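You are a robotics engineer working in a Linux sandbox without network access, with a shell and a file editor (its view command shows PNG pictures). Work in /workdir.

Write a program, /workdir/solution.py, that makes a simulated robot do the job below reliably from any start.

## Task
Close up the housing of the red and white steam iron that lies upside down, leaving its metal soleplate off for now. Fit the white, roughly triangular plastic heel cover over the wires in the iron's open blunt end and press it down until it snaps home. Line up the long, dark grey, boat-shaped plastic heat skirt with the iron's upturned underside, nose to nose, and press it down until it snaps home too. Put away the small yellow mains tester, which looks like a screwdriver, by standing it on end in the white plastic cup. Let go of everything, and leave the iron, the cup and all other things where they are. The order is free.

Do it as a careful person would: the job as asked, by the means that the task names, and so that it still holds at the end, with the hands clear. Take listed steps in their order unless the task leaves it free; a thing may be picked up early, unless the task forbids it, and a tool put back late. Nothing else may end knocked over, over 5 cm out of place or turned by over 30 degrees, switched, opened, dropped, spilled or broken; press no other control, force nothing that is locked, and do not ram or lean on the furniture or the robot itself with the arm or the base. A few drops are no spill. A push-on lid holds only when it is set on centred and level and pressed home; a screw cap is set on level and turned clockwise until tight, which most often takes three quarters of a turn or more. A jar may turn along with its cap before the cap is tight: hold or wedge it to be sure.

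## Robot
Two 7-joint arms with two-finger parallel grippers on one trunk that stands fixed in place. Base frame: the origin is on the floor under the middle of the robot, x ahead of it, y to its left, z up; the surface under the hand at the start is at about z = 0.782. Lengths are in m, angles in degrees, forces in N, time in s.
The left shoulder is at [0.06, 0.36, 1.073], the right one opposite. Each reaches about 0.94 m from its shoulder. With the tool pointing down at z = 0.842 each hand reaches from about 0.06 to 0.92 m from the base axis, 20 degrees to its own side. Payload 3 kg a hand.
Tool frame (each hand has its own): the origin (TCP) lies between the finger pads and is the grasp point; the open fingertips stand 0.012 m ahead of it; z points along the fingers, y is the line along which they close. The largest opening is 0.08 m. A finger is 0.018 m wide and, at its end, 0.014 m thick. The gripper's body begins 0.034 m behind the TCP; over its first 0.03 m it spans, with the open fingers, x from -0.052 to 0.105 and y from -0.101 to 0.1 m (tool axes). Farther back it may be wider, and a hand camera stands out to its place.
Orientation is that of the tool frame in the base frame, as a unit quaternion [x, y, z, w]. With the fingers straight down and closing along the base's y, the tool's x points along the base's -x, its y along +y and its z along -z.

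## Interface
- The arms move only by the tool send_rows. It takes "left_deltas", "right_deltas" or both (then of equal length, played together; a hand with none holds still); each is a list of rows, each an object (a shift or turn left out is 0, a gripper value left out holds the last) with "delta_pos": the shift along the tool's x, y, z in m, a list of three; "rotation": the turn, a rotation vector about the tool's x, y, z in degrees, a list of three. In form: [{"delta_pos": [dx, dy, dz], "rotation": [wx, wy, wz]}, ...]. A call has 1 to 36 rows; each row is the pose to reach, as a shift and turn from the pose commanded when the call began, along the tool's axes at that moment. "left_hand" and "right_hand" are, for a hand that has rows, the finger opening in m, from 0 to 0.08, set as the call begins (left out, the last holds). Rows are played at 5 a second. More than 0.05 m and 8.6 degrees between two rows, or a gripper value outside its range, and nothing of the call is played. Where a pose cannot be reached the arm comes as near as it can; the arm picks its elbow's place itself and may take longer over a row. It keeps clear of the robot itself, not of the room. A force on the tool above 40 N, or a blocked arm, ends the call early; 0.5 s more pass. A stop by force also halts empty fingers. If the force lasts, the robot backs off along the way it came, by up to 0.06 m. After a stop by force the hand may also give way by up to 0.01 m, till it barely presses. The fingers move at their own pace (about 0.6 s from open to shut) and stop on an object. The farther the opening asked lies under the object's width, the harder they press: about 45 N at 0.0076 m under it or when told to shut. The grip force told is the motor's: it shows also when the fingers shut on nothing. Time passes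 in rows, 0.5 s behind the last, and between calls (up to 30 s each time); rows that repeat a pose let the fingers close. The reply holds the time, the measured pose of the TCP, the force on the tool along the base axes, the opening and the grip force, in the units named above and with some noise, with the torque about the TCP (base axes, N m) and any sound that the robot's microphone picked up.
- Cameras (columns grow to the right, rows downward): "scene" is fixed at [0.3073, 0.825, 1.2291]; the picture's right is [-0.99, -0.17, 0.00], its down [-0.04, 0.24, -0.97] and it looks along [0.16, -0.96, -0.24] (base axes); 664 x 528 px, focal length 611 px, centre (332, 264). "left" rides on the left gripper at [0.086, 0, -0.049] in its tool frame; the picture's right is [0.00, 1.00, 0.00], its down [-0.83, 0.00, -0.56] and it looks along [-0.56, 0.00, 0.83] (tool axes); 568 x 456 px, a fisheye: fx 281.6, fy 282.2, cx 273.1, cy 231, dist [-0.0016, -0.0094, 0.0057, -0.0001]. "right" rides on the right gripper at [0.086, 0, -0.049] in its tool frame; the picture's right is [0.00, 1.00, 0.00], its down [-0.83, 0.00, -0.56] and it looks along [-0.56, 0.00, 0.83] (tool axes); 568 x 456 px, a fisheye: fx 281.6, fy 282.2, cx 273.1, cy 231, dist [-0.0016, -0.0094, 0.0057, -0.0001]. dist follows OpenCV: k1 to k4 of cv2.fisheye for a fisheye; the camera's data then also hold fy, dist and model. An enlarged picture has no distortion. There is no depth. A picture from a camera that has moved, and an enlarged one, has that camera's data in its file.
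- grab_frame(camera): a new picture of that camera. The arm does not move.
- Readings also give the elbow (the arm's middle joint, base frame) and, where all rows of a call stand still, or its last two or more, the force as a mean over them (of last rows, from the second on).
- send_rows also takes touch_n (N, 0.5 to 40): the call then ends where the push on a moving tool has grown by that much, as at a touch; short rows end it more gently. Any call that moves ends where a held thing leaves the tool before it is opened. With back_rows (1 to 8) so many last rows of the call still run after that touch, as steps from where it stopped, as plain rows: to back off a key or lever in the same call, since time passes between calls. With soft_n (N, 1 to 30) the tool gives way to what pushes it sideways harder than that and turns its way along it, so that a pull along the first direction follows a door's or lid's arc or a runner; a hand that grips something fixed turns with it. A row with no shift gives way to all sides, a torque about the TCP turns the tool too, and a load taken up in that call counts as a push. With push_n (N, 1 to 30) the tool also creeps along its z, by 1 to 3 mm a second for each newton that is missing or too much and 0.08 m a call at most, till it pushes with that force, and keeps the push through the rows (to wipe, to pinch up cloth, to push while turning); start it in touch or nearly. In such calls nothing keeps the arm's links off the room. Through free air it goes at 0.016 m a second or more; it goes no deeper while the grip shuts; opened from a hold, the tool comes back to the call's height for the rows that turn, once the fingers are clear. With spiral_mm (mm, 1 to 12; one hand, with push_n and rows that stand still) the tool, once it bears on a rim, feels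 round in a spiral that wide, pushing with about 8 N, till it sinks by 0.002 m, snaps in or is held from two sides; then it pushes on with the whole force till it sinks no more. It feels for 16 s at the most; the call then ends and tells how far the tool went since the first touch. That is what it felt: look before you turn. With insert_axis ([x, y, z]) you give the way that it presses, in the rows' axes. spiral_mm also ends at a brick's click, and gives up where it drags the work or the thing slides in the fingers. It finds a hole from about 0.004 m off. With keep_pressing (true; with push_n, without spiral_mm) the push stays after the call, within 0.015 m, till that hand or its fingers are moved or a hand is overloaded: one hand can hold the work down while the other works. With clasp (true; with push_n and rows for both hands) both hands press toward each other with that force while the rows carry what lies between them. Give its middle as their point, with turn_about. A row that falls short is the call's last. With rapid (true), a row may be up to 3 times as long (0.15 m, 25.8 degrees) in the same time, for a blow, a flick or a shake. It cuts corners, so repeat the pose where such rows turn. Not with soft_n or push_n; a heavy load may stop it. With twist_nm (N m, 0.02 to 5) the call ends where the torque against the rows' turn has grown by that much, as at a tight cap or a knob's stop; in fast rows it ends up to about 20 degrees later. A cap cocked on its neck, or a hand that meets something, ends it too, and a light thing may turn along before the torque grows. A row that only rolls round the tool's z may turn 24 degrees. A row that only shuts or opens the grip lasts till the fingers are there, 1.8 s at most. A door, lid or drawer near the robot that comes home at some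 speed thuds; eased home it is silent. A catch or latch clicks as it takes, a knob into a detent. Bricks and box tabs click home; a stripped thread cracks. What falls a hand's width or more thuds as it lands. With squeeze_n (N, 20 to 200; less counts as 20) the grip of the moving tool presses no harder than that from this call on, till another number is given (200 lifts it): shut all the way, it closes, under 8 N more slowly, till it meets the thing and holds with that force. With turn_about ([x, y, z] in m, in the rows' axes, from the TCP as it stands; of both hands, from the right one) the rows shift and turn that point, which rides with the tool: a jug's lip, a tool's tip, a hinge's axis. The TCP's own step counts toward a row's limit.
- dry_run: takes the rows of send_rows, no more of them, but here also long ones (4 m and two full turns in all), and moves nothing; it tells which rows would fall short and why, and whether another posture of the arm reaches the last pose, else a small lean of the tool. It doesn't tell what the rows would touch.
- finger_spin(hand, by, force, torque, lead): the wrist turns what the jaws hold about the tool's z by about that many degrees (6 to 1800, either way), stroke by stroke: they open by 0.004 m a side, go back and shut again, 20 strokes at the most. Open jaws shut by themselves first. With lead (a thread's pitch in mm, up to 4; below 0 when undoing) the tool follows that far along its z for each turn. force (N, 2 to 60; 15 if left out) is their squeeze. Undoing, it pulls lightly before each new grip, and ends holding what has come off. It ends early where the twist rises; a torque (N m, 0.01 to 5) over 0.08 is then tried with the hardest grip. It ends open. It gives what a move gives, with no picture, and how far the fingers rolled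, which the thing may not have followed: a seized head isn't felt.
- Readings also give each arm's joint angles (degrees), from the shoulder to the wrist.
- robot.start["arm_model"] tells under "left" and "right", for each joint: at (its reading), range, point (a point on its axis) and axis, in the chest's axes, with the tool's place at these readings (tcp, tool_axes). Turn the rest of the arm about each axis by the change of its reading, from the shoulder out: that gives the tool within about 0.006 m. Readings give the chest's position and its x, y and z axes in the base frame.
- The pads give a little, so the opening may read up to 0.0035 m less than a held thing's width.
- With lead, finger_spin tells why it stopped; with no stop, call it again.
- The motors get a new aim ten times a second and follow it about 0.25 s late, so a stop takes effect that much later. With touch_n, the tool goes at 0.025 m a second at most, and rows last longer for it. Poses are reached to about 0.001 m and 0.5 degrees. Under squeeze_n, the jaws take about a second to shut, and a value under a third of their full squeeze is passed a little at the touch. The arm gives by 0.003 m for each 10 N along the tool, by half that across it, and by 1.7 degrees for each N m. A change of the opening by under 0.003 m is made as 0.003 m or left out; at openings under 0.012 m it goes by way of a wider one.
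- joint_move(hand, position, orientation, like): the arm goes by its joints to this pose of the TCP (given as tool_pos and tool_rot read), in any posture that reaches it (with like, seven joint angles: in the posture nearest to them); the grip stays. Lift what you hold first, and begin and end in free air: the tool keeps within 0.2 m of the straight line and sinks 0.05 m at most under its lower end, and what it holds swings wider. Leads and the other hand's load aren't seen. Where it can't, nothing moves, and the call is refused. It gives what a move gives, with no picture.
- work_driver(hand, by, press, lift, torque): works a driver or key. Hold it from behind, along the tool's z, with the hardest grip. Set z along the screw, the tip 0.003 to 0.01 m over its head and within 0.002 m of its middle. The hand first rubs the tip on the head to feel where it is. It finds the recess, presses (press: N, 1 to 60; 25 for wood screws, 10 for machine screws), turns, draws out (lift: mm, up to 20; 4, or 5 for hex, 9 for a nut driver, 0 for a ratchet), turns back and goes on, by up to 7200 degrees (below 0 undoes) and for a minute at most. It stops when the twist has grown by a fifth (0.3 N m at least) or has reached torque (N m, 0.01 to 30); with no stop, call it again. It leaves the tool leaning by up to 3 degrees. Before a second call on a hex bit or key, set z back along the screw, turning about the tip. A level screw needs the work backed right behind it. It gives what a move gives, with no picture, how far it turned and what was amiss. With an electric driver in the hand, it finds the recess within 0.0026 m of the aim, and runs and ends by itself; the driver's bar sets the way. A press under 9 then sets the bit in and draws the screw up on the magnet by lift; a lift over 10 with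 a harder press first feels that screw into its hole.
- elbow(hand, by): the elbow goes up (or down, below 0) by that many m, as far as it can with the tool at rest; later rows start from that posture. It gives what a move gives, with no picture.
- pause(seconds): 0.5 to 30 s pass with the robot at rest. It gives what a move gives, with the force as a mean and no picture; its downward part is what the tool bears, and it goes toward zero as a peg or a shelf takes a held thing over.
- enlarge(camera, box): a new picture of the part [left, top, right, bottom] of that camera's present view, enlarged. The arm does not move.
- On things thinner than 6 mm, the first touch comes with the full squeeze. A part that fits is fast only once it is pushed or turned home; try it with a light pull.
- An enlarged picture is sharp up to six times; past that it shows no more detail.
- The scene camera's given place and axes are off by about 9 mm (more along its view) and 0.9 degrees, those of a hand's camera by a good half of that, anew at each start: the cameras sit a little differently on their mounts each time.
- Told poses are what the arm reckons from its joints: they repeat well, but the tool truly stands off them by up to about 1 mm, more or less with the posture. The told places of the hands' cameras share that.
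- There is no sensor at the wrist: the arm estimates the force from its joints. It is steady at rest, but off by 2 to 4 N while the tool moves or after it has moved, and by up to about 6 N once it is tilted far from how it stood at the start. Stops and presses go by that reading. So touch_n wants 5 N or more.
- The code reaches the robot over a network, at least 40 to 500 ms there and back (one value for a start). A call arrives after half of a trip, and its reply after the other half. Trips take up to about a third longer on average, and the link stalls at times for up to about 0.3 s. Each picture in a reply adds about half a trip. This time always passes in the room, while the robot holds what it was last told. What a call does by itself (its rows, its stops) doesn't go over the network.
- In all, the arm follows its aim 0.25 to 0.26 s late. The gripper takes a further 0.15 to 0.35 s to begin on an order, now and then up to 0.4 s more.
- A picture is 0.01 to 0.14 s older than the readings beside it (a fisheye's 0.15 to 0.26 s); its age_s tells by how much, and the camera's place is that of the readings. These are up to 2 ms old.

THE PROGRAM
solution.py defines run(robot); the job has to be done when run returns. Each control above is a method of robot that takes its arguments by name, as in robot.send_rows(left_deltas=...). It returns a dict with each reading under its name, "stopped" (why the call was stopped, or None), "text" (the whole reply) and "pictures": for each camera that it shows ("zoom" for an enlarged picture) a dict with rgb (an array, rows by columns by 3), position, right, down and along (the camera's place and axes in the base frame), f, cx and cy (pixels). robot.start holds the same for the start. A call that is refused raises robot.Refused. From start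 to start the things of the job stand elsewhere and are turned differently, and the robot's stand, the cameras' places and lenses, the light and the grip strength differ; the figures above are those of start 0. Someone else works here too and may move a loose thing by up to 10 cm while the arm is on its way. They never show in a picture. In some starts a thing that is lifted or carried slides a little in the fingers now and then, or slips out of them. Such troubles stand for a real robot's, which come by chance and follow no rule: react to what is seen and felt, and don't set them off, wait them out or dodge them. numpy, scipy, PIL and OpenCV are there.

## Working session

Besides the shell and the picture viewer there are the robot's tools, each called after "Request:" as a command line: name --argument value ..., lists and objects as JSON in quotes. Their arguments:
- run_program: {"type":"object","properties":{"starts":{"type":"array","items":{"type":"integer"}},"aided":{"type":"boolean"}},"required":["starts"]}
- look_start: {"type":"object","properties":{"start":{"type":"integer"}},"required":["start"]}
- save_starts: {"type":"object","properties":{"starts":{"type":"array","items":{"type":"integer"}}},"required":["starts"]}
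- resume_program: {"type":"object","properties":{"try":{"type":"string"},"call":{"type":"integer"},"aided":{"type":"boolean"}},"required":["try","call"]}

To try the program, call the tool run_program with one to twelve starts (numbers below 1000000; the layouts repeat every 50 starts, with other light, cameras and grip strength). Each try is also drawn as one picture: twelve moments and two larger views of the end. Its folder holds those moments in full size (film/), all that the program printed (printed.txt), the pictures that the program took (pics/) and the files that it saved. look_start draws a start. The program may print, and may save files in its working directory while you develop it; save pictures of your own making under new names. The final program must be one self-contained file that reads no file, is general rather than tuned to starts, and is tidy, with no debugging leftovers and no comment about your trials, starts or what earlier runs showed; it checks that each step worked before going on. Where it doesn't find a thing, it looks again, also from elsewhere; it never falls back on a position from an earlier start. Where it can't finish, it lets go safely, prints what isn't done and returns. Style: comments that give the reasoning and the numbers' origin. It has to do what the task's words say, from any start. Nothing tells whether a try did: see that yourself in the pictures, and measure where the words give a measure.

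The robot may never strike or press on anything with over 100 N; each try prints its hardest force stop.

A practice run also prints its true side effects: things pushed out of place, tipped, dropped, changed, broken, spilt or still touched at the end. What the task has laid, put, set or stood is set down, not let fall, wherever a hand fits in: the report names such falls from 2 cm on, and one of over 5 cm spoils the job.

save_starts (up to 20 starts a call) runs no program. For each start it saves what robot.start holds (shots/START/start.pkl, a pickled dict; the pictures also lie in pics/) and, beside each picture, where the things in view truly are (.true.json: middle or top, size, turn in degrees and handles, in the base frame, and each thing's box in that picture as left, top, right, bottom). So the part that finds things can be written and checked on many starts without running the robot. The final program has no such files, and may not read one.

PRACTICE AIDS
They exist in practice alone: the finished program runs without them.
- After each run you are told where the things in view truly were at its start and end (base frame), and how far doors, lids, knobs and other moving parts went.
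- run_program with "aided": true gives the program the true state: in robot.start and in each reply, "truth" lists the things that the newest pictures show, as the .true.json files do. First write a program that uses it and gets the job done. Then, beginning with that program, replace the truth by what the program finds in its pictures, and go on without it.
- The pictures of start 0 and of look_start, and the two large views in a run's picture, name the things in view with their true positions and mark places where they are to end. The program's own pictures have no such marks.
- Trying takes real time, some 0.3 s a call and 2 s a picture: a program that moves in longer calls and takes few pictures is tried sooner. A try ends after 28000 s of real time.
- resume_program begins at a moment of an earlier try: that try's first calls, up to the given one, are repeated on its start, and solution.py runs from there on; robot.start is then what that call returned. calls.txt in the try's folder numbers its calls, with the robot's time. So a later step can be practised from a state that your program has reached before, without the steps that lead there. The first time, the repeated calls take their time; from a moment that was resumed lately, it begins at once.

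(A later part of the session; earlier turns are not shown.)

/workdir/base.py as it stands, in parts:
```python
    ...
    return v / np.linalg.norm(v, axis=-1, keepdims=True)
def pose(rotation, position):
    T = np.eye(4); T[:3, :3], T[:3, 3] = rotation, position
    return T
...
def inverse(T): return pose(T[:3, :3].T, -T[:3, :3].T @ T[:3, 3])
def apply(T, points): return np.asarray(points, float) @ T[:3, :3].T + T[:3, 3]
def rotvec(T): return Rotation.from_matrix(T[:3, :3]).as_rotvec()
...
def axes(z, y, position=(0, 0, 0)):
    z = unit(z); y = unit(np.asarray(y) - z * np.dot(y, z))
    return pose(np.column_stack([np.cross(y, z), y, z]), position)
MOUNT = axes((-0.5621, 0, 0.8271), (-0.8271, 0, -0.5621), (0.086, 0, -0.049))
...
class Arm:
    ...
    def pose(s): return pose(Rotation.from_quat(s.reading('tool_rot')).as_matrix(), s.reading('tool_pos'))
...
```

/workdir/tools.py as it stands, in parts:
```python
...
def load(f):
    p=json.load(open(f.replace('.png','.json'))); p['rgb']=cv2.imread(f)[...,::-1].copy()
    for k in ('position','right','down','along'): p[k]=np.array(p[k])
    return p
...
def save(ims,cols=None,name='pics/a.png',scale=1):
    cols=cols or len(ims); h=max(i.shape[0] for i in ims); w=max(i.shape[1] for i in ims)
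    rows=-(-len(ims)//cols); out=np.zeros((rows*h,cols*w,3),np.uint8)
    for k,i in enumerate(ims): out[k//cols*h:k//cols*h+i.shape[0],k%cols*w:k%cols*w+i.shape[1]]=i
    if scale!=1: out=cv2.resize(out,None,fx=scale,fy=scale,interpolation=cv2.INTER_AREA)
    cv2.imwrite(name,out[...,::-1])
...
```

Request:
run_program --starts '[0]' --aided true

```text
start 0: the program ran to its end; ended at 199 s after 134 calls; force stops 0; side effects: none; picture: runs/020_start0/film.png
truly, at the start (base frame, m): steam iron housing middle [0.901, -0.066, 0.867], turned 66.0 degrees; yellow mains tester middle [0.486, -0.13, 0.788], turned -90.0 degrees; plastic cup middle [0.363, 0.019, 0.83], turned 134.0 degrees; iron soleplate middle [0.713, -0.135, 0.815], turned 147.0 degrees; black rag middle [0.676, -0.425, 0.799], its own corners [[0.662, -0.26, 0.785], [0.586, -0.575, 0.785], [0.706, -0.574, 0.785], [0.779, -0.282, 0.809]], 56% lying open; iron heat skirt middle [0.882, -0.034, 0.941], turned 57.0 degrees; pliers handle middle [0.822, -0.365, 0.812], turned to 0.0 degrees (shut 0.0, open 32.0); bit case lid middle [0.779, 0.1, 0.819], turned to -0.0 degrees (shut 0.0, open 165.0); steel spring clip middle [0.793, -0.41, 0.808], turned -148.0 degrees; red steam seal middle [0.733, 0.062, 0.809], turned -90.0 degrees; long red screwdriver middle [0.783, -0.239, 0.816], turned -87.0 degrees; iron heel cover middle [0.541, 0.099, 0.789], turned -56.0 degrees; screwdriver bit case middle [0.776, 0.108, 0.81], turned -63.0 degrees; red pliers middle [0.837, -0.377, 0.813], turned 38.0 degrees; white fan capacitor middle [0.809, -0.455, 0.818], turned -36.0 degrees; green screwdriver middle [0.851, -0.275, 0.821], turned -80.0 degrees
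truly, at the end (base frame, m): steam iron housing middle [0.901, -0.065, 0.867], turned 66.0 degrees; yellow mains tester middle [0.354, 0.004, 0.848], turned 60.0 degrees; plastic cup middle [0.363, 0.019, 0.83], turned 134.0 degrees; red steam seal middle [0.733, 0.062, 0.809], turned -90.0 degrees; iron soleplate middle [0.713, -0.135, 0.815], turned 147.0 degrees; small screw middle [0.744, 0.046, 0.809], turned 120.0 degrees; bit case lid middle [0.779, 0.1, 0.819], turned to -0.0 degrees (shut 0.0, open 165.0); screwdriver bit case middle [0.776, 0.108, 0.81], turned -63.0 degrees
truly, parts that move: pliers handle turns from 0 (shut) to 32 (open) degrees: 0 at the start, 0 to 0 on the way, 0 at the end; bit case lid turns from 0 (shut) to 165 (open) degrees: -0 at the start, -0 to -0 on the way, -0 at the end; fan motor shaft turns from 0 (shut) to 360 (open) degrees: -0 at the start, -0 to -0 on the way, -0 at the end; large fibre router front antenna turns from 4 (shut) to 95 (open) degrees: 4.4 at the start, 4.4 to 4.4 on the way, 4.4 at the end; large fibre router back antenna turns from 18 (shut) to 95 (open) degrees: 17.7 at the start, 17.7 to 17.7 on the way, 17.7 at the end; large fibre router power button slides from 0 (shut) to 2 (open) mm: -0 at the start, -0 to -0 on the way, -0 at the end; skirt's neutral contact slides from 0 (shut) to 2 (open) mm: -0 at the start, -0 to -0 on the way, -0 at the end; skirt's live contact slides from 0 (shut) to 2 (open) mm: -0 at the start, -0 to -0 on the way, -0 at the end
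  MOVE left 19.5 [0.725 0.102 1.135] [-33.7  80.4  65.2] [  78.   73. -100.   81.   86.   98.  119.] 
tab 0.0027
(array([19.1, -0.2, 86. ]), 66.0, 0)
(array([19.1, -0.2, 75. ]), 66.0, 0)
press True -0.5 18.6 0.020000000000000004 0.0052
  relieved [2.2, -0.7, 1.2]
(array([19.1, -0.2, 74. ]), 66.0, 0)
wall 0.0039
{'name': 'iron heel cover', 'centre': [0.542, 0.098, 0.809], 'size': [0.015, 0.12, 0.126], 'yaw': -66.0, 'tilt': 90, 'foot_top_z': [0.801, 0.817]}
bar 0.0142
(array([-169.8,    1.1,   37. ]), 66.0, 1)
(array([-154.6,   -0.9,   12. ]), 66.0, 1)
press True -0.1 15.4 0.012 0.0012
  relieved [1.5, -3.5, -0.4]
(array([-146.5,    0.5,    2. ]), 66.0, 0)
handle 0.0119 0.7978
{'name': 'yellow mains tester', 'centre': [0.361, 0.02, 0.97], 'size': [0.013, 0.013, 0.132], 'yaw': 60.0, 'tilt': 177, 'foot_top_z': [0.904, 1.037]} [2.4, 10.6, 30.4, 121.2, 45.8, 86.5, -134.9]
tip -0.00033135362050162875 [2.5, -0.1, 2.0] [0.783, 0.916]
{'name': 'yellow mains tester', 'centre': [0.354, 0.004, 0.848], 'size': [0.013, 0.013, 0.132], 'yaw': 60.0, 'tilt': 165, 'foot_top_z': [0.782, 0.914]} {'name': 'plastic cup', 'centre': [0.363, 0.019, 0.83], 'size': [0.074, 0.072, 0.1], 'yaw': 134.0, 'tilt': 0, 'foot_top_z': [0.78, 0.88]}
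```

View /workdir/runs/020_start0/film.png

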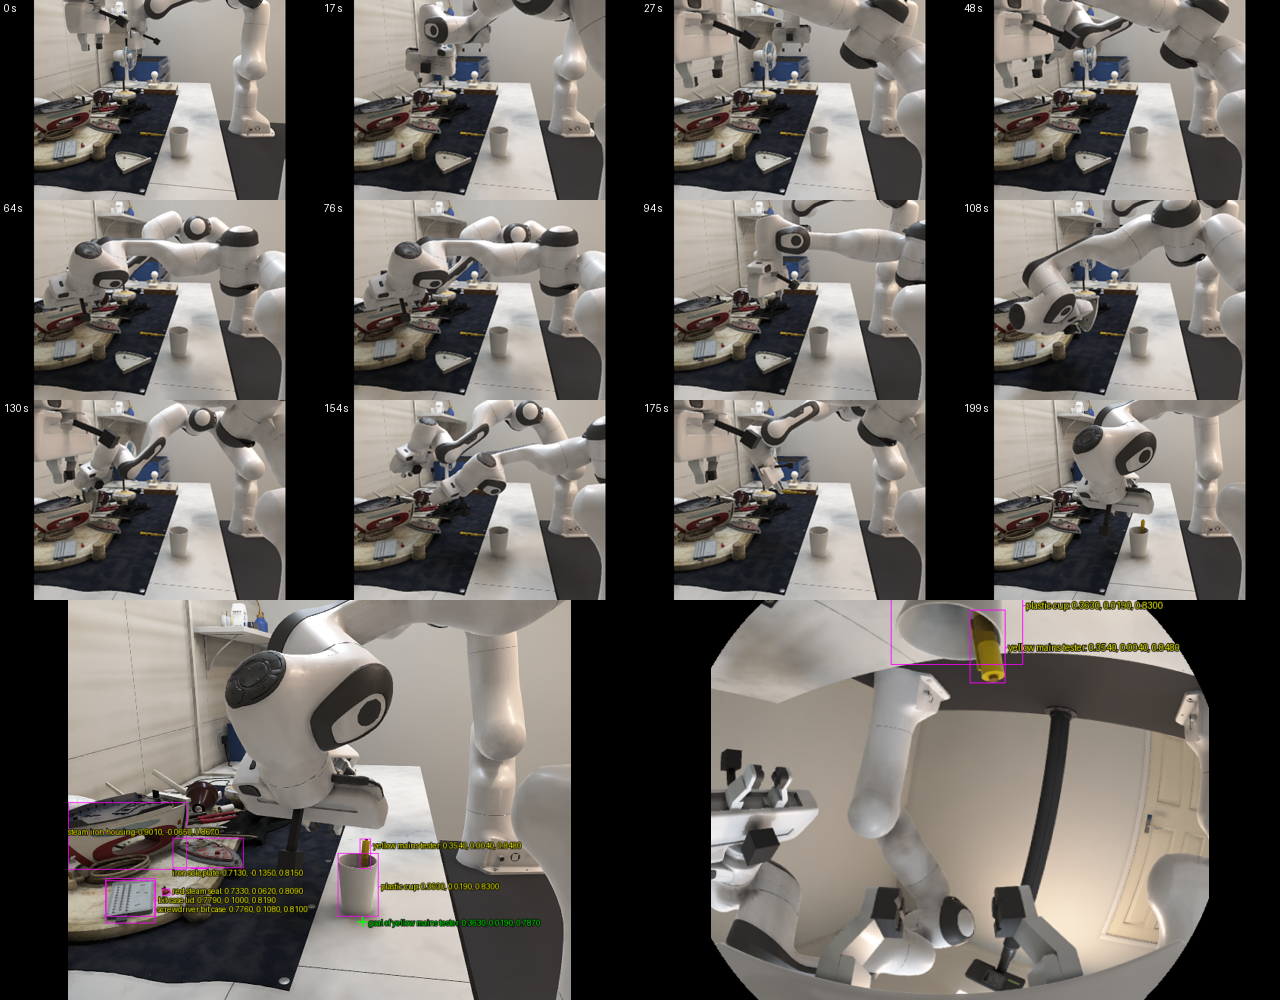

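```bash
cd /workdir
python -c "
from tools import *
P=pickle.load(open('runs/020_start0/log.pkl','rb'))
print([(i,p['hand'][0],p['tag']) for i,p in enumerate(P)])
def th(i):
    im=cv2.resize(P[i]['rgb'],(340,290),interpolation=cv2.INTER_AREA); cv2.putText(im,'%d %s %s'%(i,P[i]['hand'][0],P[i]['tag']),(3,14),0,0.5,(0,255,0),1); return im
save([th(i) for i in range(0,25)],5); save([th(i) for i in range(25,len(P))],5,'pics/b.png')
"
```

```text
[(0, 'l', 'survey'), (1, 'l', 'survey'), (2, 'l', 'survey'), (3, 'l', 'survey'), (4, 'l', 'survey'), (5, 'l', 'survey'), (6, 'r', 'survey'), (7, 'r', 'survey'), (8, 'r', 'survey'), (9, 'r', 'survey'), (10, 'r', 'survey'), (11, 'r', 'survey'), (12, 'r', 'iron'), (13, 'l', 'iron'), (14, 'r', 'pregrip'), (15, 'r', 'pregrip'), (16, 'r', 'lifted'), (17, 'l', 'lifted'), (18, 'r', 'hover'), (19, 'l', 'hover'), (20, 'r', 'laid'), (21, 'l', 'laid'), (22, 'r', 'snapped'), (23, 'l', 'snapped'), (24, 'r', 'snapped'), (25, 'l', 'cover'), (26, 'l', 'cover'), (27, 'l', 'inleft'), (28, 'l', 'present'), (29, 'r', 'present'), (30, 'l', 'handed'), (31, 'r', 'handed'), (32, 'r', 'behind'), (33, 'l', 'behind'), (34, 'l', 'behind'), (35, 'r', 'near'), (36, 'l', 'near'), (37, 'r', 'closed'), (38, 'l', 'closed'), (39, 'l', 'closed'), (40, 'r', 'tester'), (41, 'r', 'tester'), (42, 'r', 'testerheld'), (43, 'r', 'cup'), (44, 'r', 'overcup'), (45, 'l', 'overcup'), (46, 'r', 'incup'), (47, 'l', 'stood'), (48, 'r', 'stood')]
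```

View /workdir/pics/a.png

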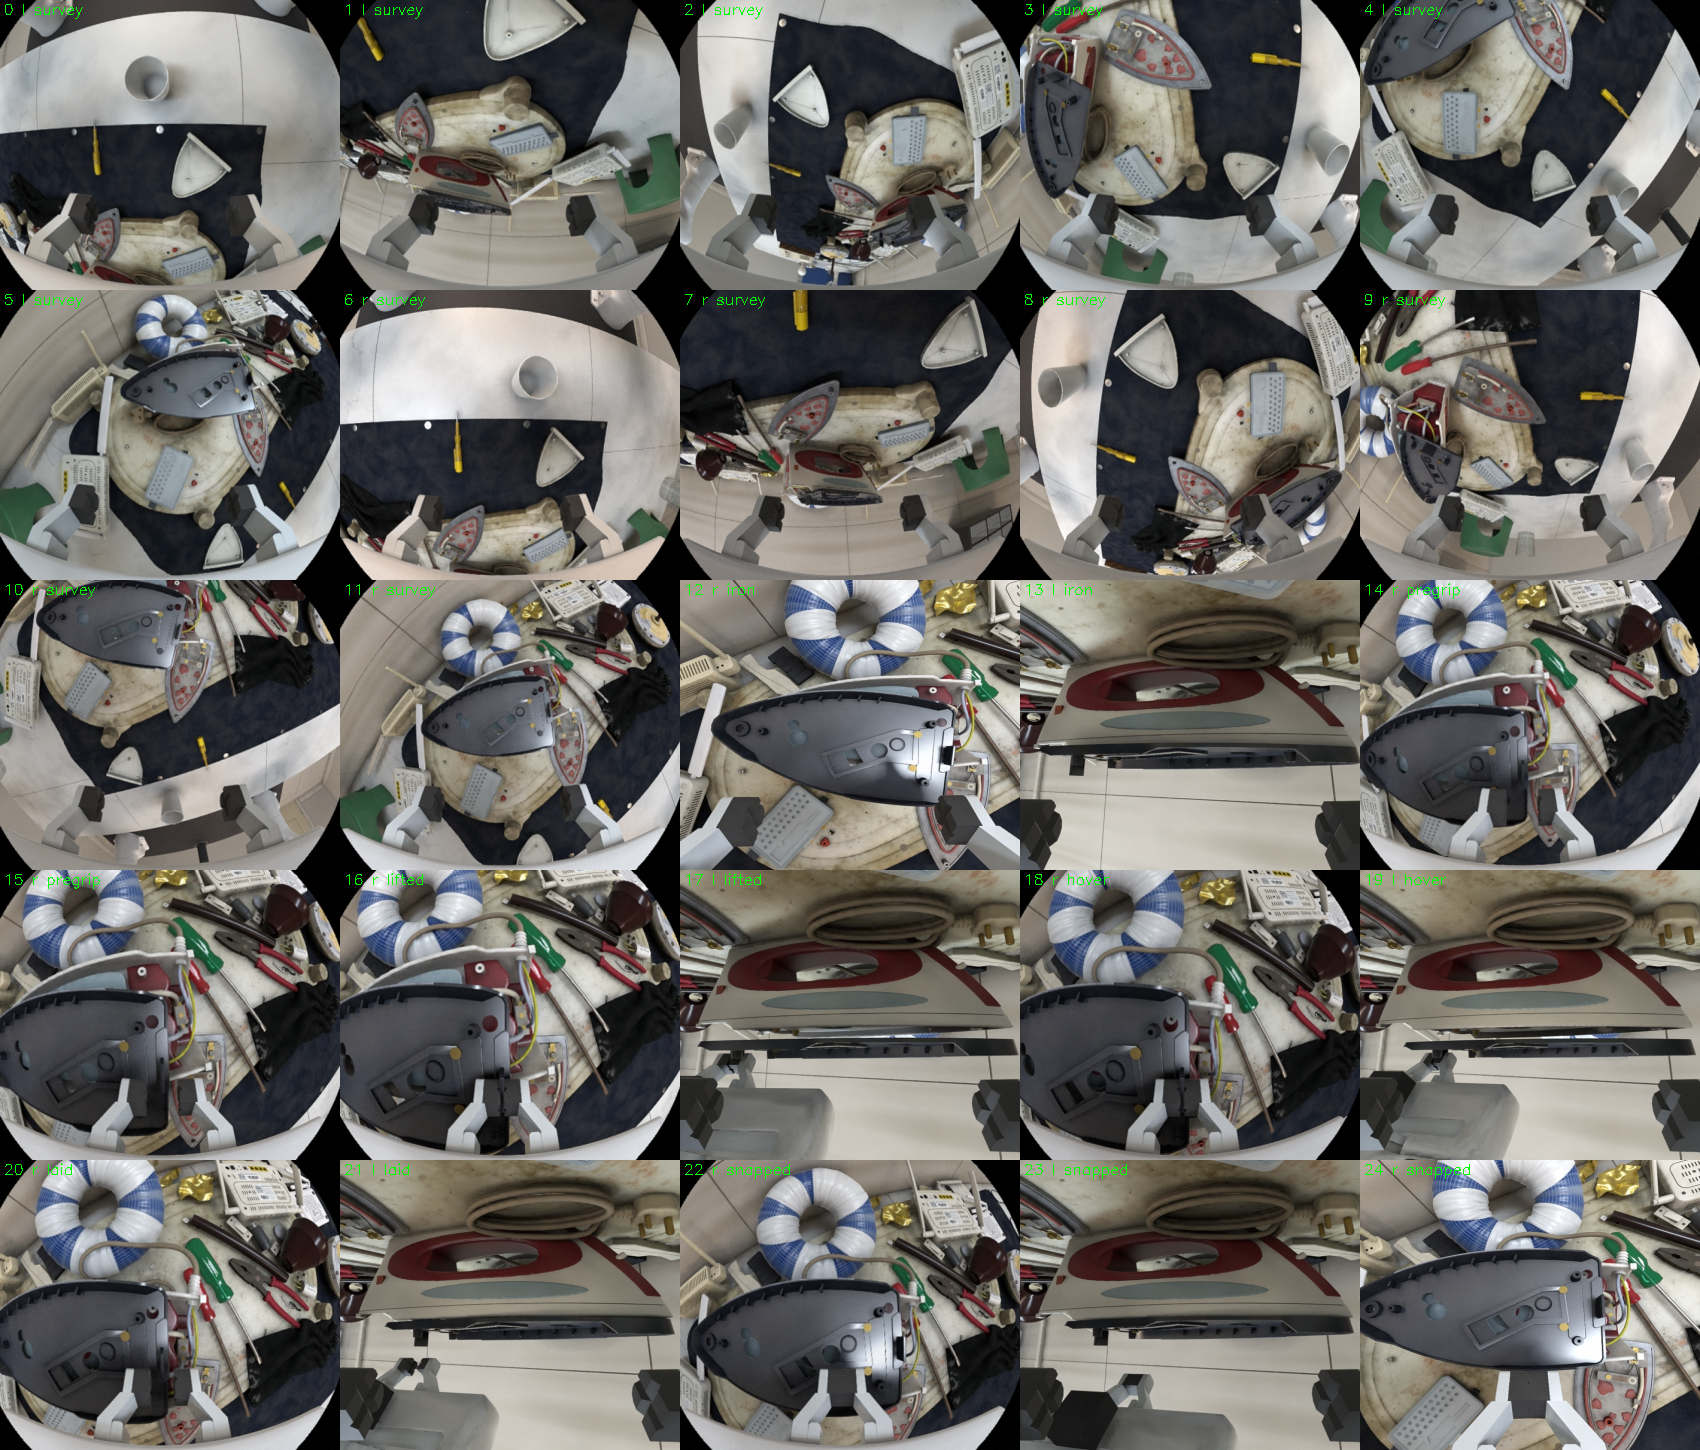

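View /workdir/pics/b.png

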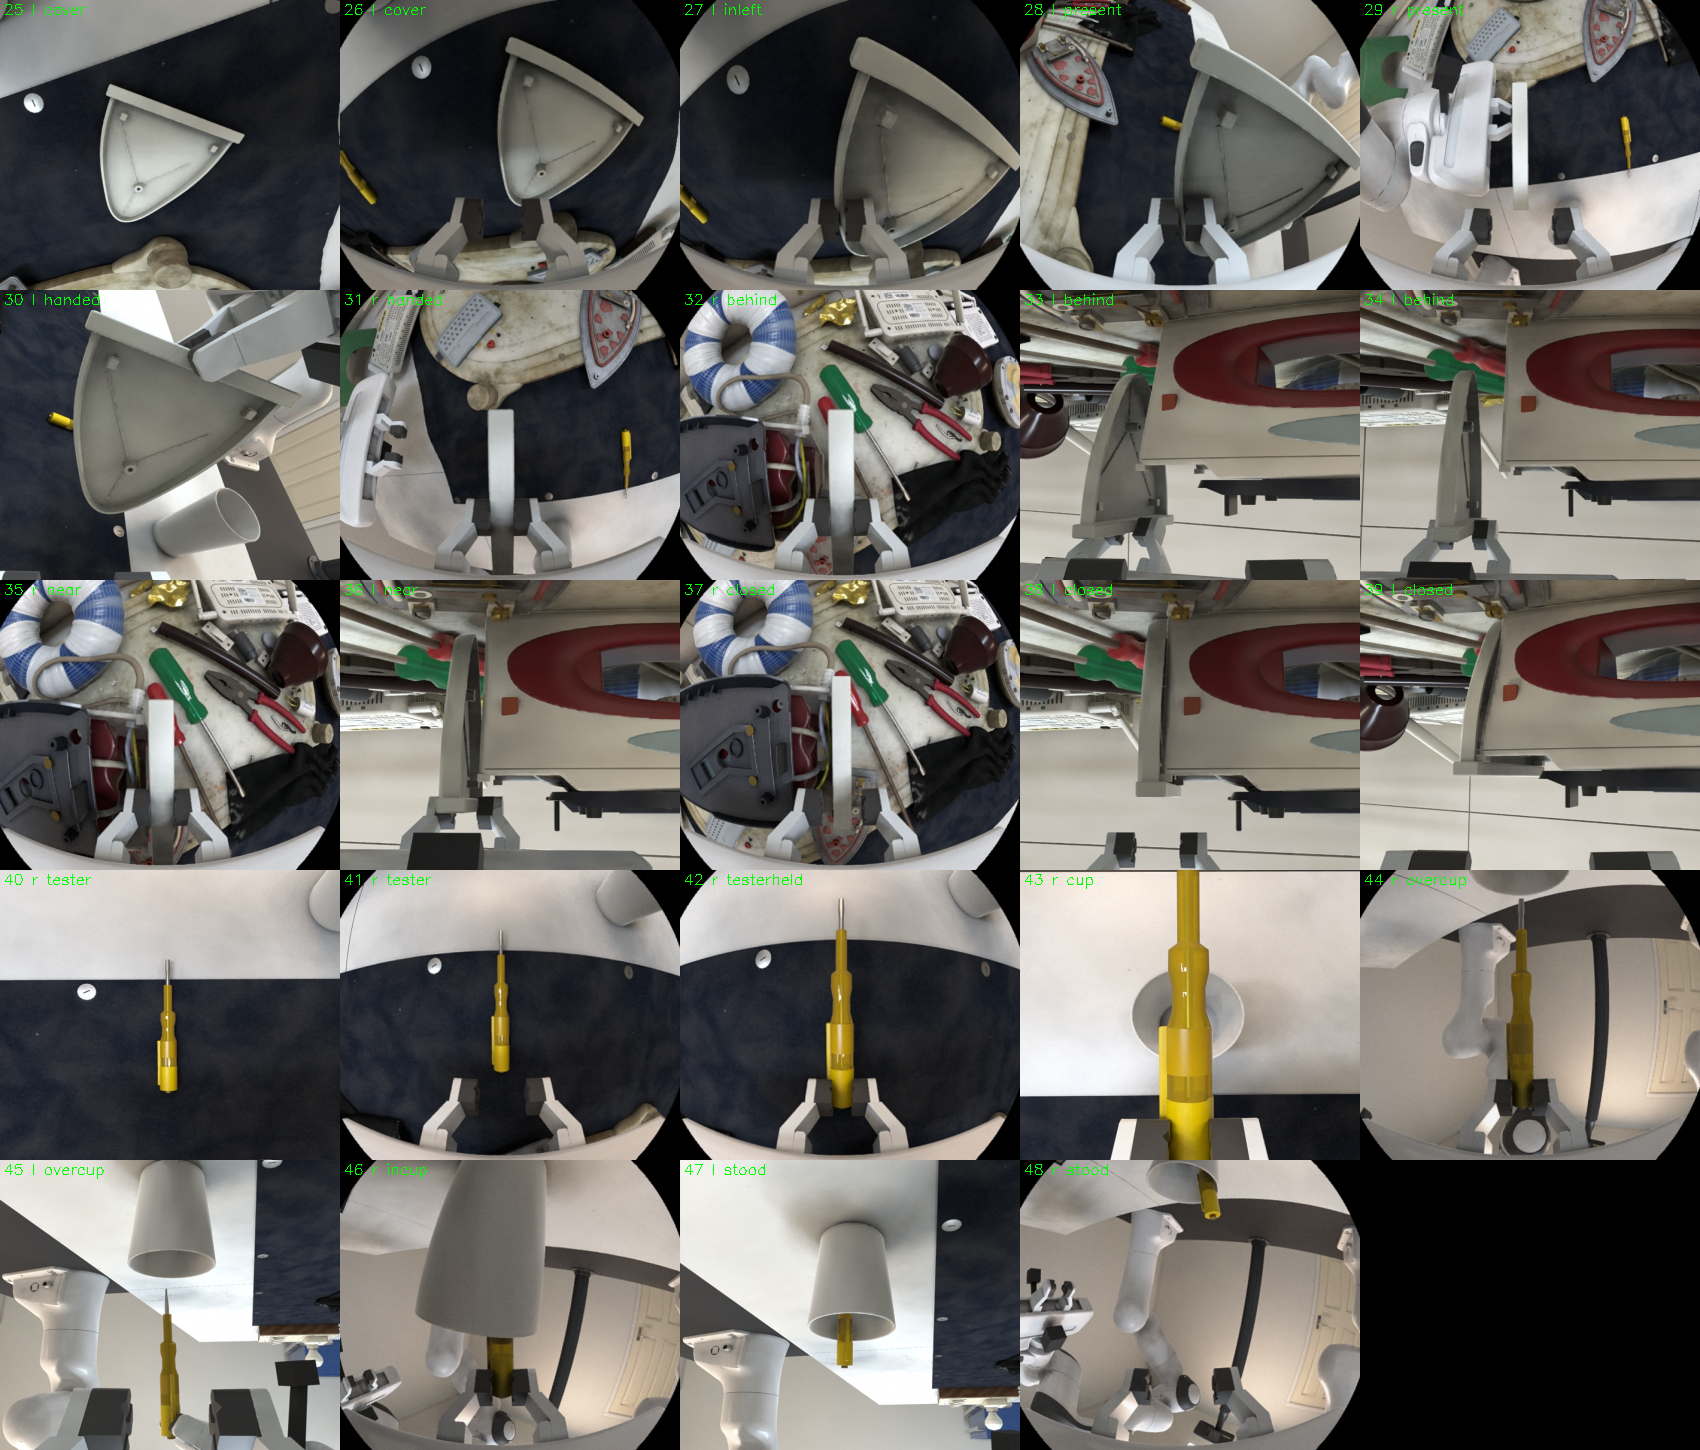

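```bash
cd /workdir && cat > vis.py <<'EOF'
class View:
    """One picture with the pose of the camera that took it."""
    def __init__(self, picture, tool, hand):
        self.rgb, self.tool, self.hand = picture['rgb'], tool, hand
        self.told = axes(picture['along'], picture['down'], picture['position'])
        self.T = self.told
        self.focal = np.array([picture['f'], picture.get('fy', picture['f'])])
        self.centre = np.array([picture['cx'], picture['cy']])
        self.dist = picture['dist'] if picture.get('model') == 'fisheye' else None

    def correct(self, error):
        turned = self.tool[:3, :3] @ Rotation.from_rotvec(error[3:]).as_matrix() @ self.tool[:3, :3].T
        self.T = pose(turned @ self.told[:3, :3], self.told[:3, 3] + self.tool[:3, :3] @ error[:3])
        return self

    @property
    def eye(self):
        return self.T[:3, 3]

    def bend(self, angle):
        return np.polyval(np.r_[self.dist[::-1], 1.0], angle * angle)

    def project(self, points):
        p = (points - self.eye) @ self.T[:3, :3]
        if self.dist is None:
            scale = 1 / np.maximum(p[..., 2], 1e-4)
        else:
            off = np.hypot(p[..., 0], p[..., 1]) + 1e-12
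            angle = np.arctan2(off, p[..., 2])
            scale = angle * self.bend(angle) / off
        return self.centre + self.focal * p[..., :2] * scale[..., None]

    def rays(self, pixels):
        a = (pixels - self.centre) / self.focal
        bent = angle = np.linalg.norm(a, axis=-1, keepdims=True) + 1e-12
        if self.dist is None:
            angle = np.arctan(bent)
        else:
            for _ in range(4):
                angle = bent / self.bend(angle)
        return np.concatenate([a / bent * np.sin(angle), np.cos(angle)], -1) @ self.T[:3, :3].T

    def inside(self, pixels, margin=3):
        size = np.array(self.rgb.shape[1::-1])
        return ((pixels > margin) & (pixels < size - 1 - margin)).all(-1)


def grid(x_range, y_range, z, cell):
    x, y = np.meshgrid(np.arange(*x_range, cell), np.arange(*y_range, cell))
    return np.stack([x, y, np.full_like(x, z)], -1)


def sample(image, pixels):
    return cv2.remap(image, pixels.astype(np.float32), None, cv2.INTER_LINEAR, borderMode=cv2.BORDER_REPLICATE)


def keypoints(view, cell=0.0008):
    plane = grid((0.35, 1.0), (-0.35, 0.3), 0.806, cell)
    pixels = view.project(plane)
    grey = cv2.remap(cv2.cvtColor(view.rgb, cv2.COLOR_RGB2GRAY), pixels.astype(np.float32), None, cv2.INTER_CUBIC)
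    mask = cv2.erode(view.inside(pixels).astype(np.uint8), np.ones((15, 15)))
    found, codes = cv2.SIFT_create(2500, contrastThreshold=0.02).detectAndCompute(cv2.createCLAHE(2.0).apply(grey), mask)
    at = np.array([k.pt for k in found]).reshape(-1, 2)
    return view.project(plane[0, 0] + np.c_[at * cell, np.zeros(len(at))]), codes


def ray_gaps(a, b, pixels_a, pixels_b):
    ray_a, ray_b = a.rays(pixels_a), b.rays(pixels_b)
    normal, base = np.cross(ray_a, ray_b), b.eye - a.eye
    sine = np.linalg.norm(normal, axis=1) + 1e-9
    reach = np.sum(np.cross(base, ray_b) * normal, 1) / sine ** 2
    return normal @ base / sine, a.eye[2] + reach * ray_a[:, 2]


def matches(views):
    keys = [keypoints(v) for v in views]
    pairs = []
    for i, a in enumerate(views):
        for j, b in enumerate(views[:i]):
            good = [m for m, n in cv2.BFMatcher().knnMatch(keys[i][1], keys[j][1], k=2) if m.distance < 0.75 * n.distance]
            pa, pb = keys[i][0][[m.queryIdx for m in good]], keys[j][0][[m.trainIdx for m in good]]
            gap, height = ray_gaps(a, b, pa, pb)
            ok = (np.abs(gap) < 0.03) & (np.abs(height - 0.82) < 0.1)
            if ok.sum() > 5:
                pairs.append((a, b, pa[ok], pb[ok]))
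    return pairs


def calibrate(views, pairs):
    def residuals(x):
        for v in views:
            v.correct(x[:6] if v.hand == 'left' else x[6:])
        return np.concatenate([ray_gaps(*p)[0] * 1000 for p in pairs] + [x / 0.02])
    x = np.zeros(12)
    for scale in (3, 1, 0.4):
        o = least_squares(residuals, x, loss='cauchy', f_scale=scale, x_scale=0.01); x = o.x
    r = residuals(x)
    return {'left': x[:6], 'right': x[6:]}, r, np.sqrt(np.diag(np.linalg.inv(o.jac.T @ o.jac)))
EOF
cat > s3.py <<'EOF'
exec(open('base.py').read()); exec(open('vis.py').read())
import time
np.set_printoptions(suppress=True,precision=2,linewidth=150)
P=pickle.load(open('runs/020_start0/log.pkl','rb'))
print(P[0]['position'],P[0]['right'].tolist() if hasattr(P[0]['right'],'tolist') else P[0]['right'],P[0].keys())
for p in P[:12]:
    v=View(p,p['T'],p['hand']); E=inverse(p['T']@MOUNT)@v.told; print(E[:3,3]*1000,np.degrees(rotvec(E)))
V=[View(p,p['T'],p['hand']) for p in P[:12]]
t=time.time(); M=matches(V); print(time.time()-t,len(M),sum(len(m[2]) for m in M))
def rep(c,r,s): print(np.median(abs(r)).round(3),len(r),[np.r_[c[h][:3]*1000,np.degrees(c[h][3:])] for h in c])
t=time.time(); c,r,s=calibrate(V,M); rep(c,r,s); print(s[:3]*1000,np.degrees(s[3:6]),time.time()-t)
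rep(*calibrate(V,[m for m in M if m[0].hand==m[1].hand]))
rep(*calibrate(V,[m for m in M if m[0].hand!=m[1].hand]))
for v in V: v.told=v.tool@MOUNT
rep(*calibrate(V,M))
EOF
python s3.py
```

```text
[0.42 0.08 1.15] [0.0209, 0.9917, -0.1268] dict_keys(['position', 'right', 'down', 'along', 'f', 'cx', 'cy', 'fy', 'dist', 'model', 'age_s', 'rgb', 'T', 'hand', 'tag', 'truth', 'q', 'time'])
[ 1.52 -0.54 -0.31] [ 0.04  0.03 -0.  ]
[ 1.38 -0.19 -0.52] [-0.05  0.11 -0.07]
[ 0.19 -1.46 -0.74] [-0.08 -0.1  -0.12]
[0.34 1.18 0.69] [-0.03 -0.01 -0.06]
[-0.53  1.08  0.6 ] [-0.    0.03 -0.05]
[-0.56  1.02 -0.16] [-0.06  0.13 -0.04]
[-0.09  1.12 -0.31] [-0.04  0.02 -0.04]
[-0.25  0.41  0.65] [ 0.11  0.05 -0.14]
[1.55 0.61 0.07] [-0.08 -0.1  -0.04]
[-0.88  0.24 -0.12] [0.03 0.1  0.06]
[-0.06 -1.   -0.55] [-0.08  0.03 -0.1 ]
[-0.66 -1.07 -0.24] [-0.07  0.05 -0.12]
4.175816059112549 66 8534
0.697 8546 [array([-6.77,  0.34,  1.44,  0.18, -0.25, -0.48]), array([ 5.49,  0.4 ,  0.05, -0.52, -0.42, -0.02])]
[0.15 0.16 0.18] [0.02 0.03 0.02] 3.9670522212982178
0.439 3859 [array([-7.59,  0.75,  0.73,  0.19, -0.12, -0.43]), array([ 5.54,  0.97, -0.9 , -0.47, -0.32,  0.08])]
0.82 4699 [array([-6.01, -0.16,  3.18,  0.16, -0.44, -0.51]), array([ 5.72,  0.29,  1.79, -0.5 , -0.55, -0.07])]
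0.681 8546 [array([-9.01,  0.03, -0.3 ,  0.2 , -0.  , -0.61]), array([ 5.19,  1.02, -1.45, -0.47, -0.42, -0.01])]
```

```bash
cd /workdir && cat > s3.py <<'EOF'
exec(open('base.py').read()); exec(open('vis.py').read())
np.set_printoptions(suppress=True,precision=2,linewidth=150)
P=pickle.load(open('runs/020_start0/log.pkl','rb'))
for i,p in enumerate(P):
    if i in (17,19,21,23,38,36): continue
    v=View(p,p['T'],p['hand']); N=p['T']@MOUNT
    print(i,p['hand'][0],(p['T'][:3,3]*1000).round(),(v.eye*1000).round(),(v.eye-N[:3,3])*1000,(v.eye-N[:3,3])@p['T'][:3,:3]*1000)
st=pickle.load(open('shots/0/start.pkl','rb')); print(st['left_tool_rot'],st['left_tool_pos'],st['pictures']['left']['position'].tolist())
EOF
python s3.py
```

```text
0 l [ 477.   68. 1070.] [ 419.   81. 1150.] [-0.55  1.54  0.02] [0.62 1.52 0.05]
1 l [548.  91. 996.] [ 449.  102. 1000.] [-0.41  1.43  0.02] [ 0.45  1.38 -0.33]
2 l [ 620.  200. 1078.] [ 599.  289. 1119.] [-0.28  1.58 -0.36] [1.62 0.19 0.21]
3 l [ 650.  -58. 1045.] [ 639. -138. 1101.] [-0.26  1.38 -0.05] [-1.36  0.34 -0.1 ]
4 l [ 684.   14. 1086.] [ 726.  -46. 1152.] [-0.22  1.32 -0.17] [-1.23 -0.53 -0.11]
5 l [ 781.  100. 1126.] [ 799.   80. 1221.] [-0.44  1.08  0.01] [-0.75 -0.56 -0.7 ]
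6 r [ 477.  -68. 1071.] [ 421.  -80. 1152.] [ 1.06 -0.14  0.47] [-0.75 -0.09 -0.89]
7 r [549. -90. 996.] [ 451. -100. 1000.] [ 0.79 -0.18  0.04] [-0.71 -0.25  0.31]
8 r [ 622.   51. 1060.] [ 601.  126. 1119.] [ 1.66 -0.04  0.16] [-0.54  1.55 -0.29]
9 r [ 649. -208. 1064.] [ 640. -300. 1101.] [0.86 0.04 0.32] [-0.14 -0.88 -0.23]
10 r [ 728.  -74. 1137.] [ 802. -100. 1199.] [ 1.09 -0.33  0.06] [ 1.14 -0.06  0.11]
11 r [ 780.  -44. 1130.] [ 801.  -80. 1221.] [ 1.19 -0.2   0.43] [ 1.02 -0.66  0.4 ]
12 r [ 824.  -46. 1073.] [ 851.  -66. 1167.] [1.27 0.09 0.62] [ 1.22 -0.64  0.33]
13 l [740.  81. 978.] [669. 148. 955.] [-0.39  1.31  0.22] [ 0.72  0.69 -0.96]
14 r [ 812. -132. 1012.] [ 850. -155. 1102.] [1.55 0.2  0.46] [ 1.25 -1.    0.31]
15 r [ 812. -133.  977.] [ 848. -156. 1067.] [1.11 0.43 0.34] [ 0.77 -0.96  0.12]
16 r [ 812. -133.  966.] [ 849. -156. 1055.] [1.18 0.02 0.09] [ 0.85 -0.67  0.48]
18 r [ 849. -155.  964.] [ 889. -172. 1053.] [ 1.5  -0.19  0.11] [ 1.25 -0.43  0.75]
20 r [ 849. -154.  982.] [ 888. -172. 1072.] [ 0.91 -0.09  0.31] [ 0.88 -0.29  0.24]
22 r [858. -97. 998.] [ 883. -108. 1094.] [1.27 0.33 0.1 ] [ 0.8  -0.82  0.65]
24 r [ 820.  -85. 1033.] [ 845. -106. 1128.] [ 1.19 -0.48  0.27] [ 1.12 -0.05  0.69]
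25 l [530.  61. 998.] [ 448.   90. 1047.] [-0.52  1.13 -0.17] [0.85 0.91 0.17]
26 l [530.  60. 847.] [448.  89. 896.] [-0.72  1.67 -0.17] [1.2  1.37 0.17]
27 l [530.  61. 816.] [447.  90. 865.] [-0.41  1.3   0.24] [ 0.8   1.1  -0.24]
28 l [594.  46. 921.] [ 648.   56. 1004.] [-0.14  1.43  0.17] [-0.54  0.24 -1.33]
29 r [ 534.   -2. 1068.] [ 591.  -43. 1139.] [ 1.18 -0.16  0.33] [ 1.2  -0.25  0.15]
30 l [624. 155. 961.] [ 677.  164. 1044.] [-0.24  1.03  0.37] [-0.26  0.42 -1.01]
31 r [567.  16. 999.] [ 624.  -25. 1070.] [ 1.22 -0.03  0.11] [ 1.11 -0.3   0.4 ]
32 r [ 822. -218.  970.] [ 861. -236. 1060.] [ 1.24 -0.08  0.31] [ 1.13 -0.44  0.42]
33 l [670. -19. 958.] [603.  47. 926.] [-0.34  1.5  -0.14] [ 0.95  0.85 -0.87]
34 l [595. -56. 961.] [512. -12. 927.] [-0.25  1.49  0.22] [ 0.42  1.21 -0.82]
35 r [ 830. -204.  945.] [ 869. -221. 1034.] [0.81 0.   0.27] [ 0.76 -0.33  0.21]
37 r [ 812. -186.  967.] [ 851. -203. 1057.] [1.25 0.04 0.1 ] [ 0.98 -0.55  0.56]
39 l [672. -18. 960.] [603.  47. 928.] [-0.67  1.16  0.09] [ 0.78  0.38 -1.02]
40 r [ 543. -131.  998.] [ 494. -131. 1084.] [0.92 0.04 0.05] [-0.77  0.04 -0.5 ]
41 r [ 543. -130.  858.] [ 494. -130.  944.] [ 0.82 -0.12  0.25] [-0.58 -0.12 -0.62]
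42 r [ 543. -130.  828.] [ 494. -131.  914.] [ 1.09 -0.16  0.35] [-0.76 -0.16 -0.85]
43 r [426.  20. 991.] [ 394.   20. 1085.] [ 1.02 -0.05  0.42] [-0.49 -0.05 -0.98]
44 r [ 372.   14. 1028.] [446. -29. 978.] [ 0.81 -0.05  0.5 ] [-0.07 -0.36 -0.88]
45 l [ 402.  184. 1004.] [423. 280. 984.] [-0.43  1.66 -0.08] [ 1.2  -0.79 -0.94]
46 r [361.  -5. 918.] [440. -40. 869.] [0.89 0.1  0.58] [-0.06 -0.63 -0.87]
47 l [ 402.  184. 1004.] [423. 280. 984.] [-0.63  1.56  0.12] [ 0.97 -0.96 -1.  ]
48 r [ 403.  -35. 1035.] [482. -70. 986.] [0.89 0.1  0.28] [ 0.2  -0.57 -0.72]
[0.001, 1.0, -0.001, 0.0] [0.608, 0.1662, 1.1933] [0.5214, 0.168, 1.2424]
```

```bash
cd /workdir && python - <<'EOF'
import re
s=open('vis.py').read()
s=s.replace("self.told[:3, 3] + self.tool[:3, :3] @ error[:3])","self.told[:3, 3] + self.tool[:3, :3] @ error[:3] + error[6:])").replace("Rotation.from_rotvec(error[3:]).as_matrix() @ self.tool","Rotation.from_rotvec(error[3:6]).as_matrix() @ self.tool")
i=s.index('def calibrate')
s=s[:i]+'''def calibrate(views, pairs):
    def errors(x):
        return {'left': x[:9], 'right': np.r_[x[9:], 0, 0, 0]}
    def residuals(x):
        for v in views:
            v.correct(errors(x)[v.hand])
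        return np.concatenate([ray_gaps(*p)[0] * 1000 for p in pairs] + [x / 0.02])
    x = np.zeros(15)
    for scale in (3, 1, 0.4):
        o = least_squares(residuals, x, loss='cauchy', f_scale=scale, x_scale=0.01); x = o.x
    r = residuals(x)
    return errors(x), r, np.sqrt(np.diag(np.linalg.inv(o.jac.T @ o.jac)))
'''
open('vis.py','w').write(s)
EOF
cat > s3.py <<'EOF'
exec(open('base.py').read()); exec(open('vis.py').read())
np.set_printoptions(suppress=True,precision=2,linewidth=150)
P=pickle.load(open('runs/020_start0/log.pkl','rb'))
V=[View(p,p['T'],p['hand']) for p in P[:12]]
M=matches(V)
def rep(c,r,s): print(np.median(abs(r)).round(3),len(r),[np.r_[c[h][:3]*1000,np.degrees(c[h][3:6]),c[h][6:]*1000] for h in c])
c,r,s=calibrate(V,M); rep(c,r,s); print(s[:3]*1000,np.degrees(s[3:6]),s[6:9]*1000)
G=np.zeros((12,12)); N=G.copy()
for m in M: G[V.index(m[0]),V.index(m[1])]=np.median(ray_gaps(*m)[0])*1000; G[V.index(m[1]),V.index(m[0])]=np.median(abs(ray_gaps(*m)[0]-np.median(ray_gaps(*m)[0])))*1000; N[V.index(m[0]),V.index(m[1])]=len(m[2])
print(G); print(N.astype(int))
rep(*calibrate(V,[m for m in M if m[0].hand==m[1].hand]))
rep(*calibrate(V,[m for m in M if m[0].hand!=m[1].hand]))
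for v in V: v.told=v.tool@MOUNT
rep(*calibrate(V,M))
EOF
python s3.py
```

```text
0.468 8549 [array([-7.41,  0.95,  0.61,  0.2 , -0.11, -0.4 ,  1.54, -0.24, -0.42]), array([ 5.38,  0.9 , -0.74, -0.47, -0.35,  0.05,  0.  ,  0.  ,  0.  ])]
[0.17 0.14 0.18] [0.02 0.02 0.02] [0.06 0.1  0.19]
[[ 0.    0.31  0.38  0.41  0.62  0.42  0.35  0.45  0.49  0.48  0.65  0.37]
 [-0.1   0.    0.6   0.51  0.55  0.74  0.37  0.49  0.66  0.33  0.65  0.78]
 [-0.01 -0.04  0.    0.32  0.49  0.62  0.47  0.8   0.45  0.43  0.55  0.65]
 [ 0.16 -0.07  0.1   0.    0.31  0.45  0.43  0.41  0.45  0.47  0.4   0.44]
 [ 0.03 -0.12  0.05 -0.1   0.    0.41  0.44  0.44  0.57  0.51  0.47  0.42]
 [ 0.04 -0.15 -0.26  0.05  0.06  0.    0.51  0.5   0.5   0.55  0.53  0.53]
 [-0.   -0.06  0.07 -0.01 -0.19 -0.    0.    0.5   0.48  0.4   0.51  0.39]
 [-0.28 -0.43 -0.45  0.12  0.06 -0.3   0.02  0.    0.58  0.45  0.59  0.59]
 [-0.4  -0.1   0.13  0.06 -0.03  0.06 -0.16 -0.38  0.    0.43  0.63  0.4 ]
 [ 0.08 -0.19  0.13  0.06 -0.07  0.01 -0.1   0.13 -0.06  0.    0.58  0.46]
 [ 0.1   0.03 -0.06  0.18  0.03  0.01  0.07  0.45 -0.18  0.32  0.    0.36]
 [-0.02  0.08  0.07 -0.15 -0.01  0.21 -0.15 -0.11  0.05 -0.18 -0.17  0.  ]]
[[  0   0   0   0   0   0   0   0   0   0   0   0]
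 [183   0   0   0   0   0   0   0   0   0   0   0]
 [149 113   0   0   0   0   0   0   0   0   0   0]
 [145  57 116   0   0   0   0   0   0   0   0   0]
 [121  62 171 284   0   0   0   0   0   0   0   0]
 [104  43 165 148 299   0   0   0   0   0   0   0]
 [243 109  94 173 129  89   0   0   0   0   0   0]
 [109 133  43  69  70  62 172   0   0   0   0   0]
 [155  95 284 159 244 217 116  63   0   0   0   0]
 [ 90  50  79 180 108  86 140 105  87   0   0   0]
 [ 84  43 127 159 255 194  84  48 141  85   0   0]
 [ 62  33  80 134 246 200  65  39 110  88 344   0]]
0.438 3862 [array([-7.59,  0.75,  0.73,  0.19, -0.12, -0.43,  0.  ,  0.  ,  0.  ]), array([ 5.54,  0.97, -0.9 , -0.47, -0.32,  0.08,  0.  ,  0.  ,  0.  ])]
0.48 4702 [array([-7.42,  1.22,  0.41,  0.23, -0.09, -0.37,  1.57, -0.22, -0.65]), array([ 5.37,  0.94, -0.57, -0.47, -0.36,  0.06,  0.  ,  0.  ,  0.  ])]
0.599 8549 [array([-7.04, -0.08,  1.12,  0.09, -0.1 , -0.49, -0.06,  1.75,  0.61]), array([ 6.18,  1.21, -1.09, -0.47, -0.42,  0.05,  0.  ,  0.  ,  0.  ])]
```

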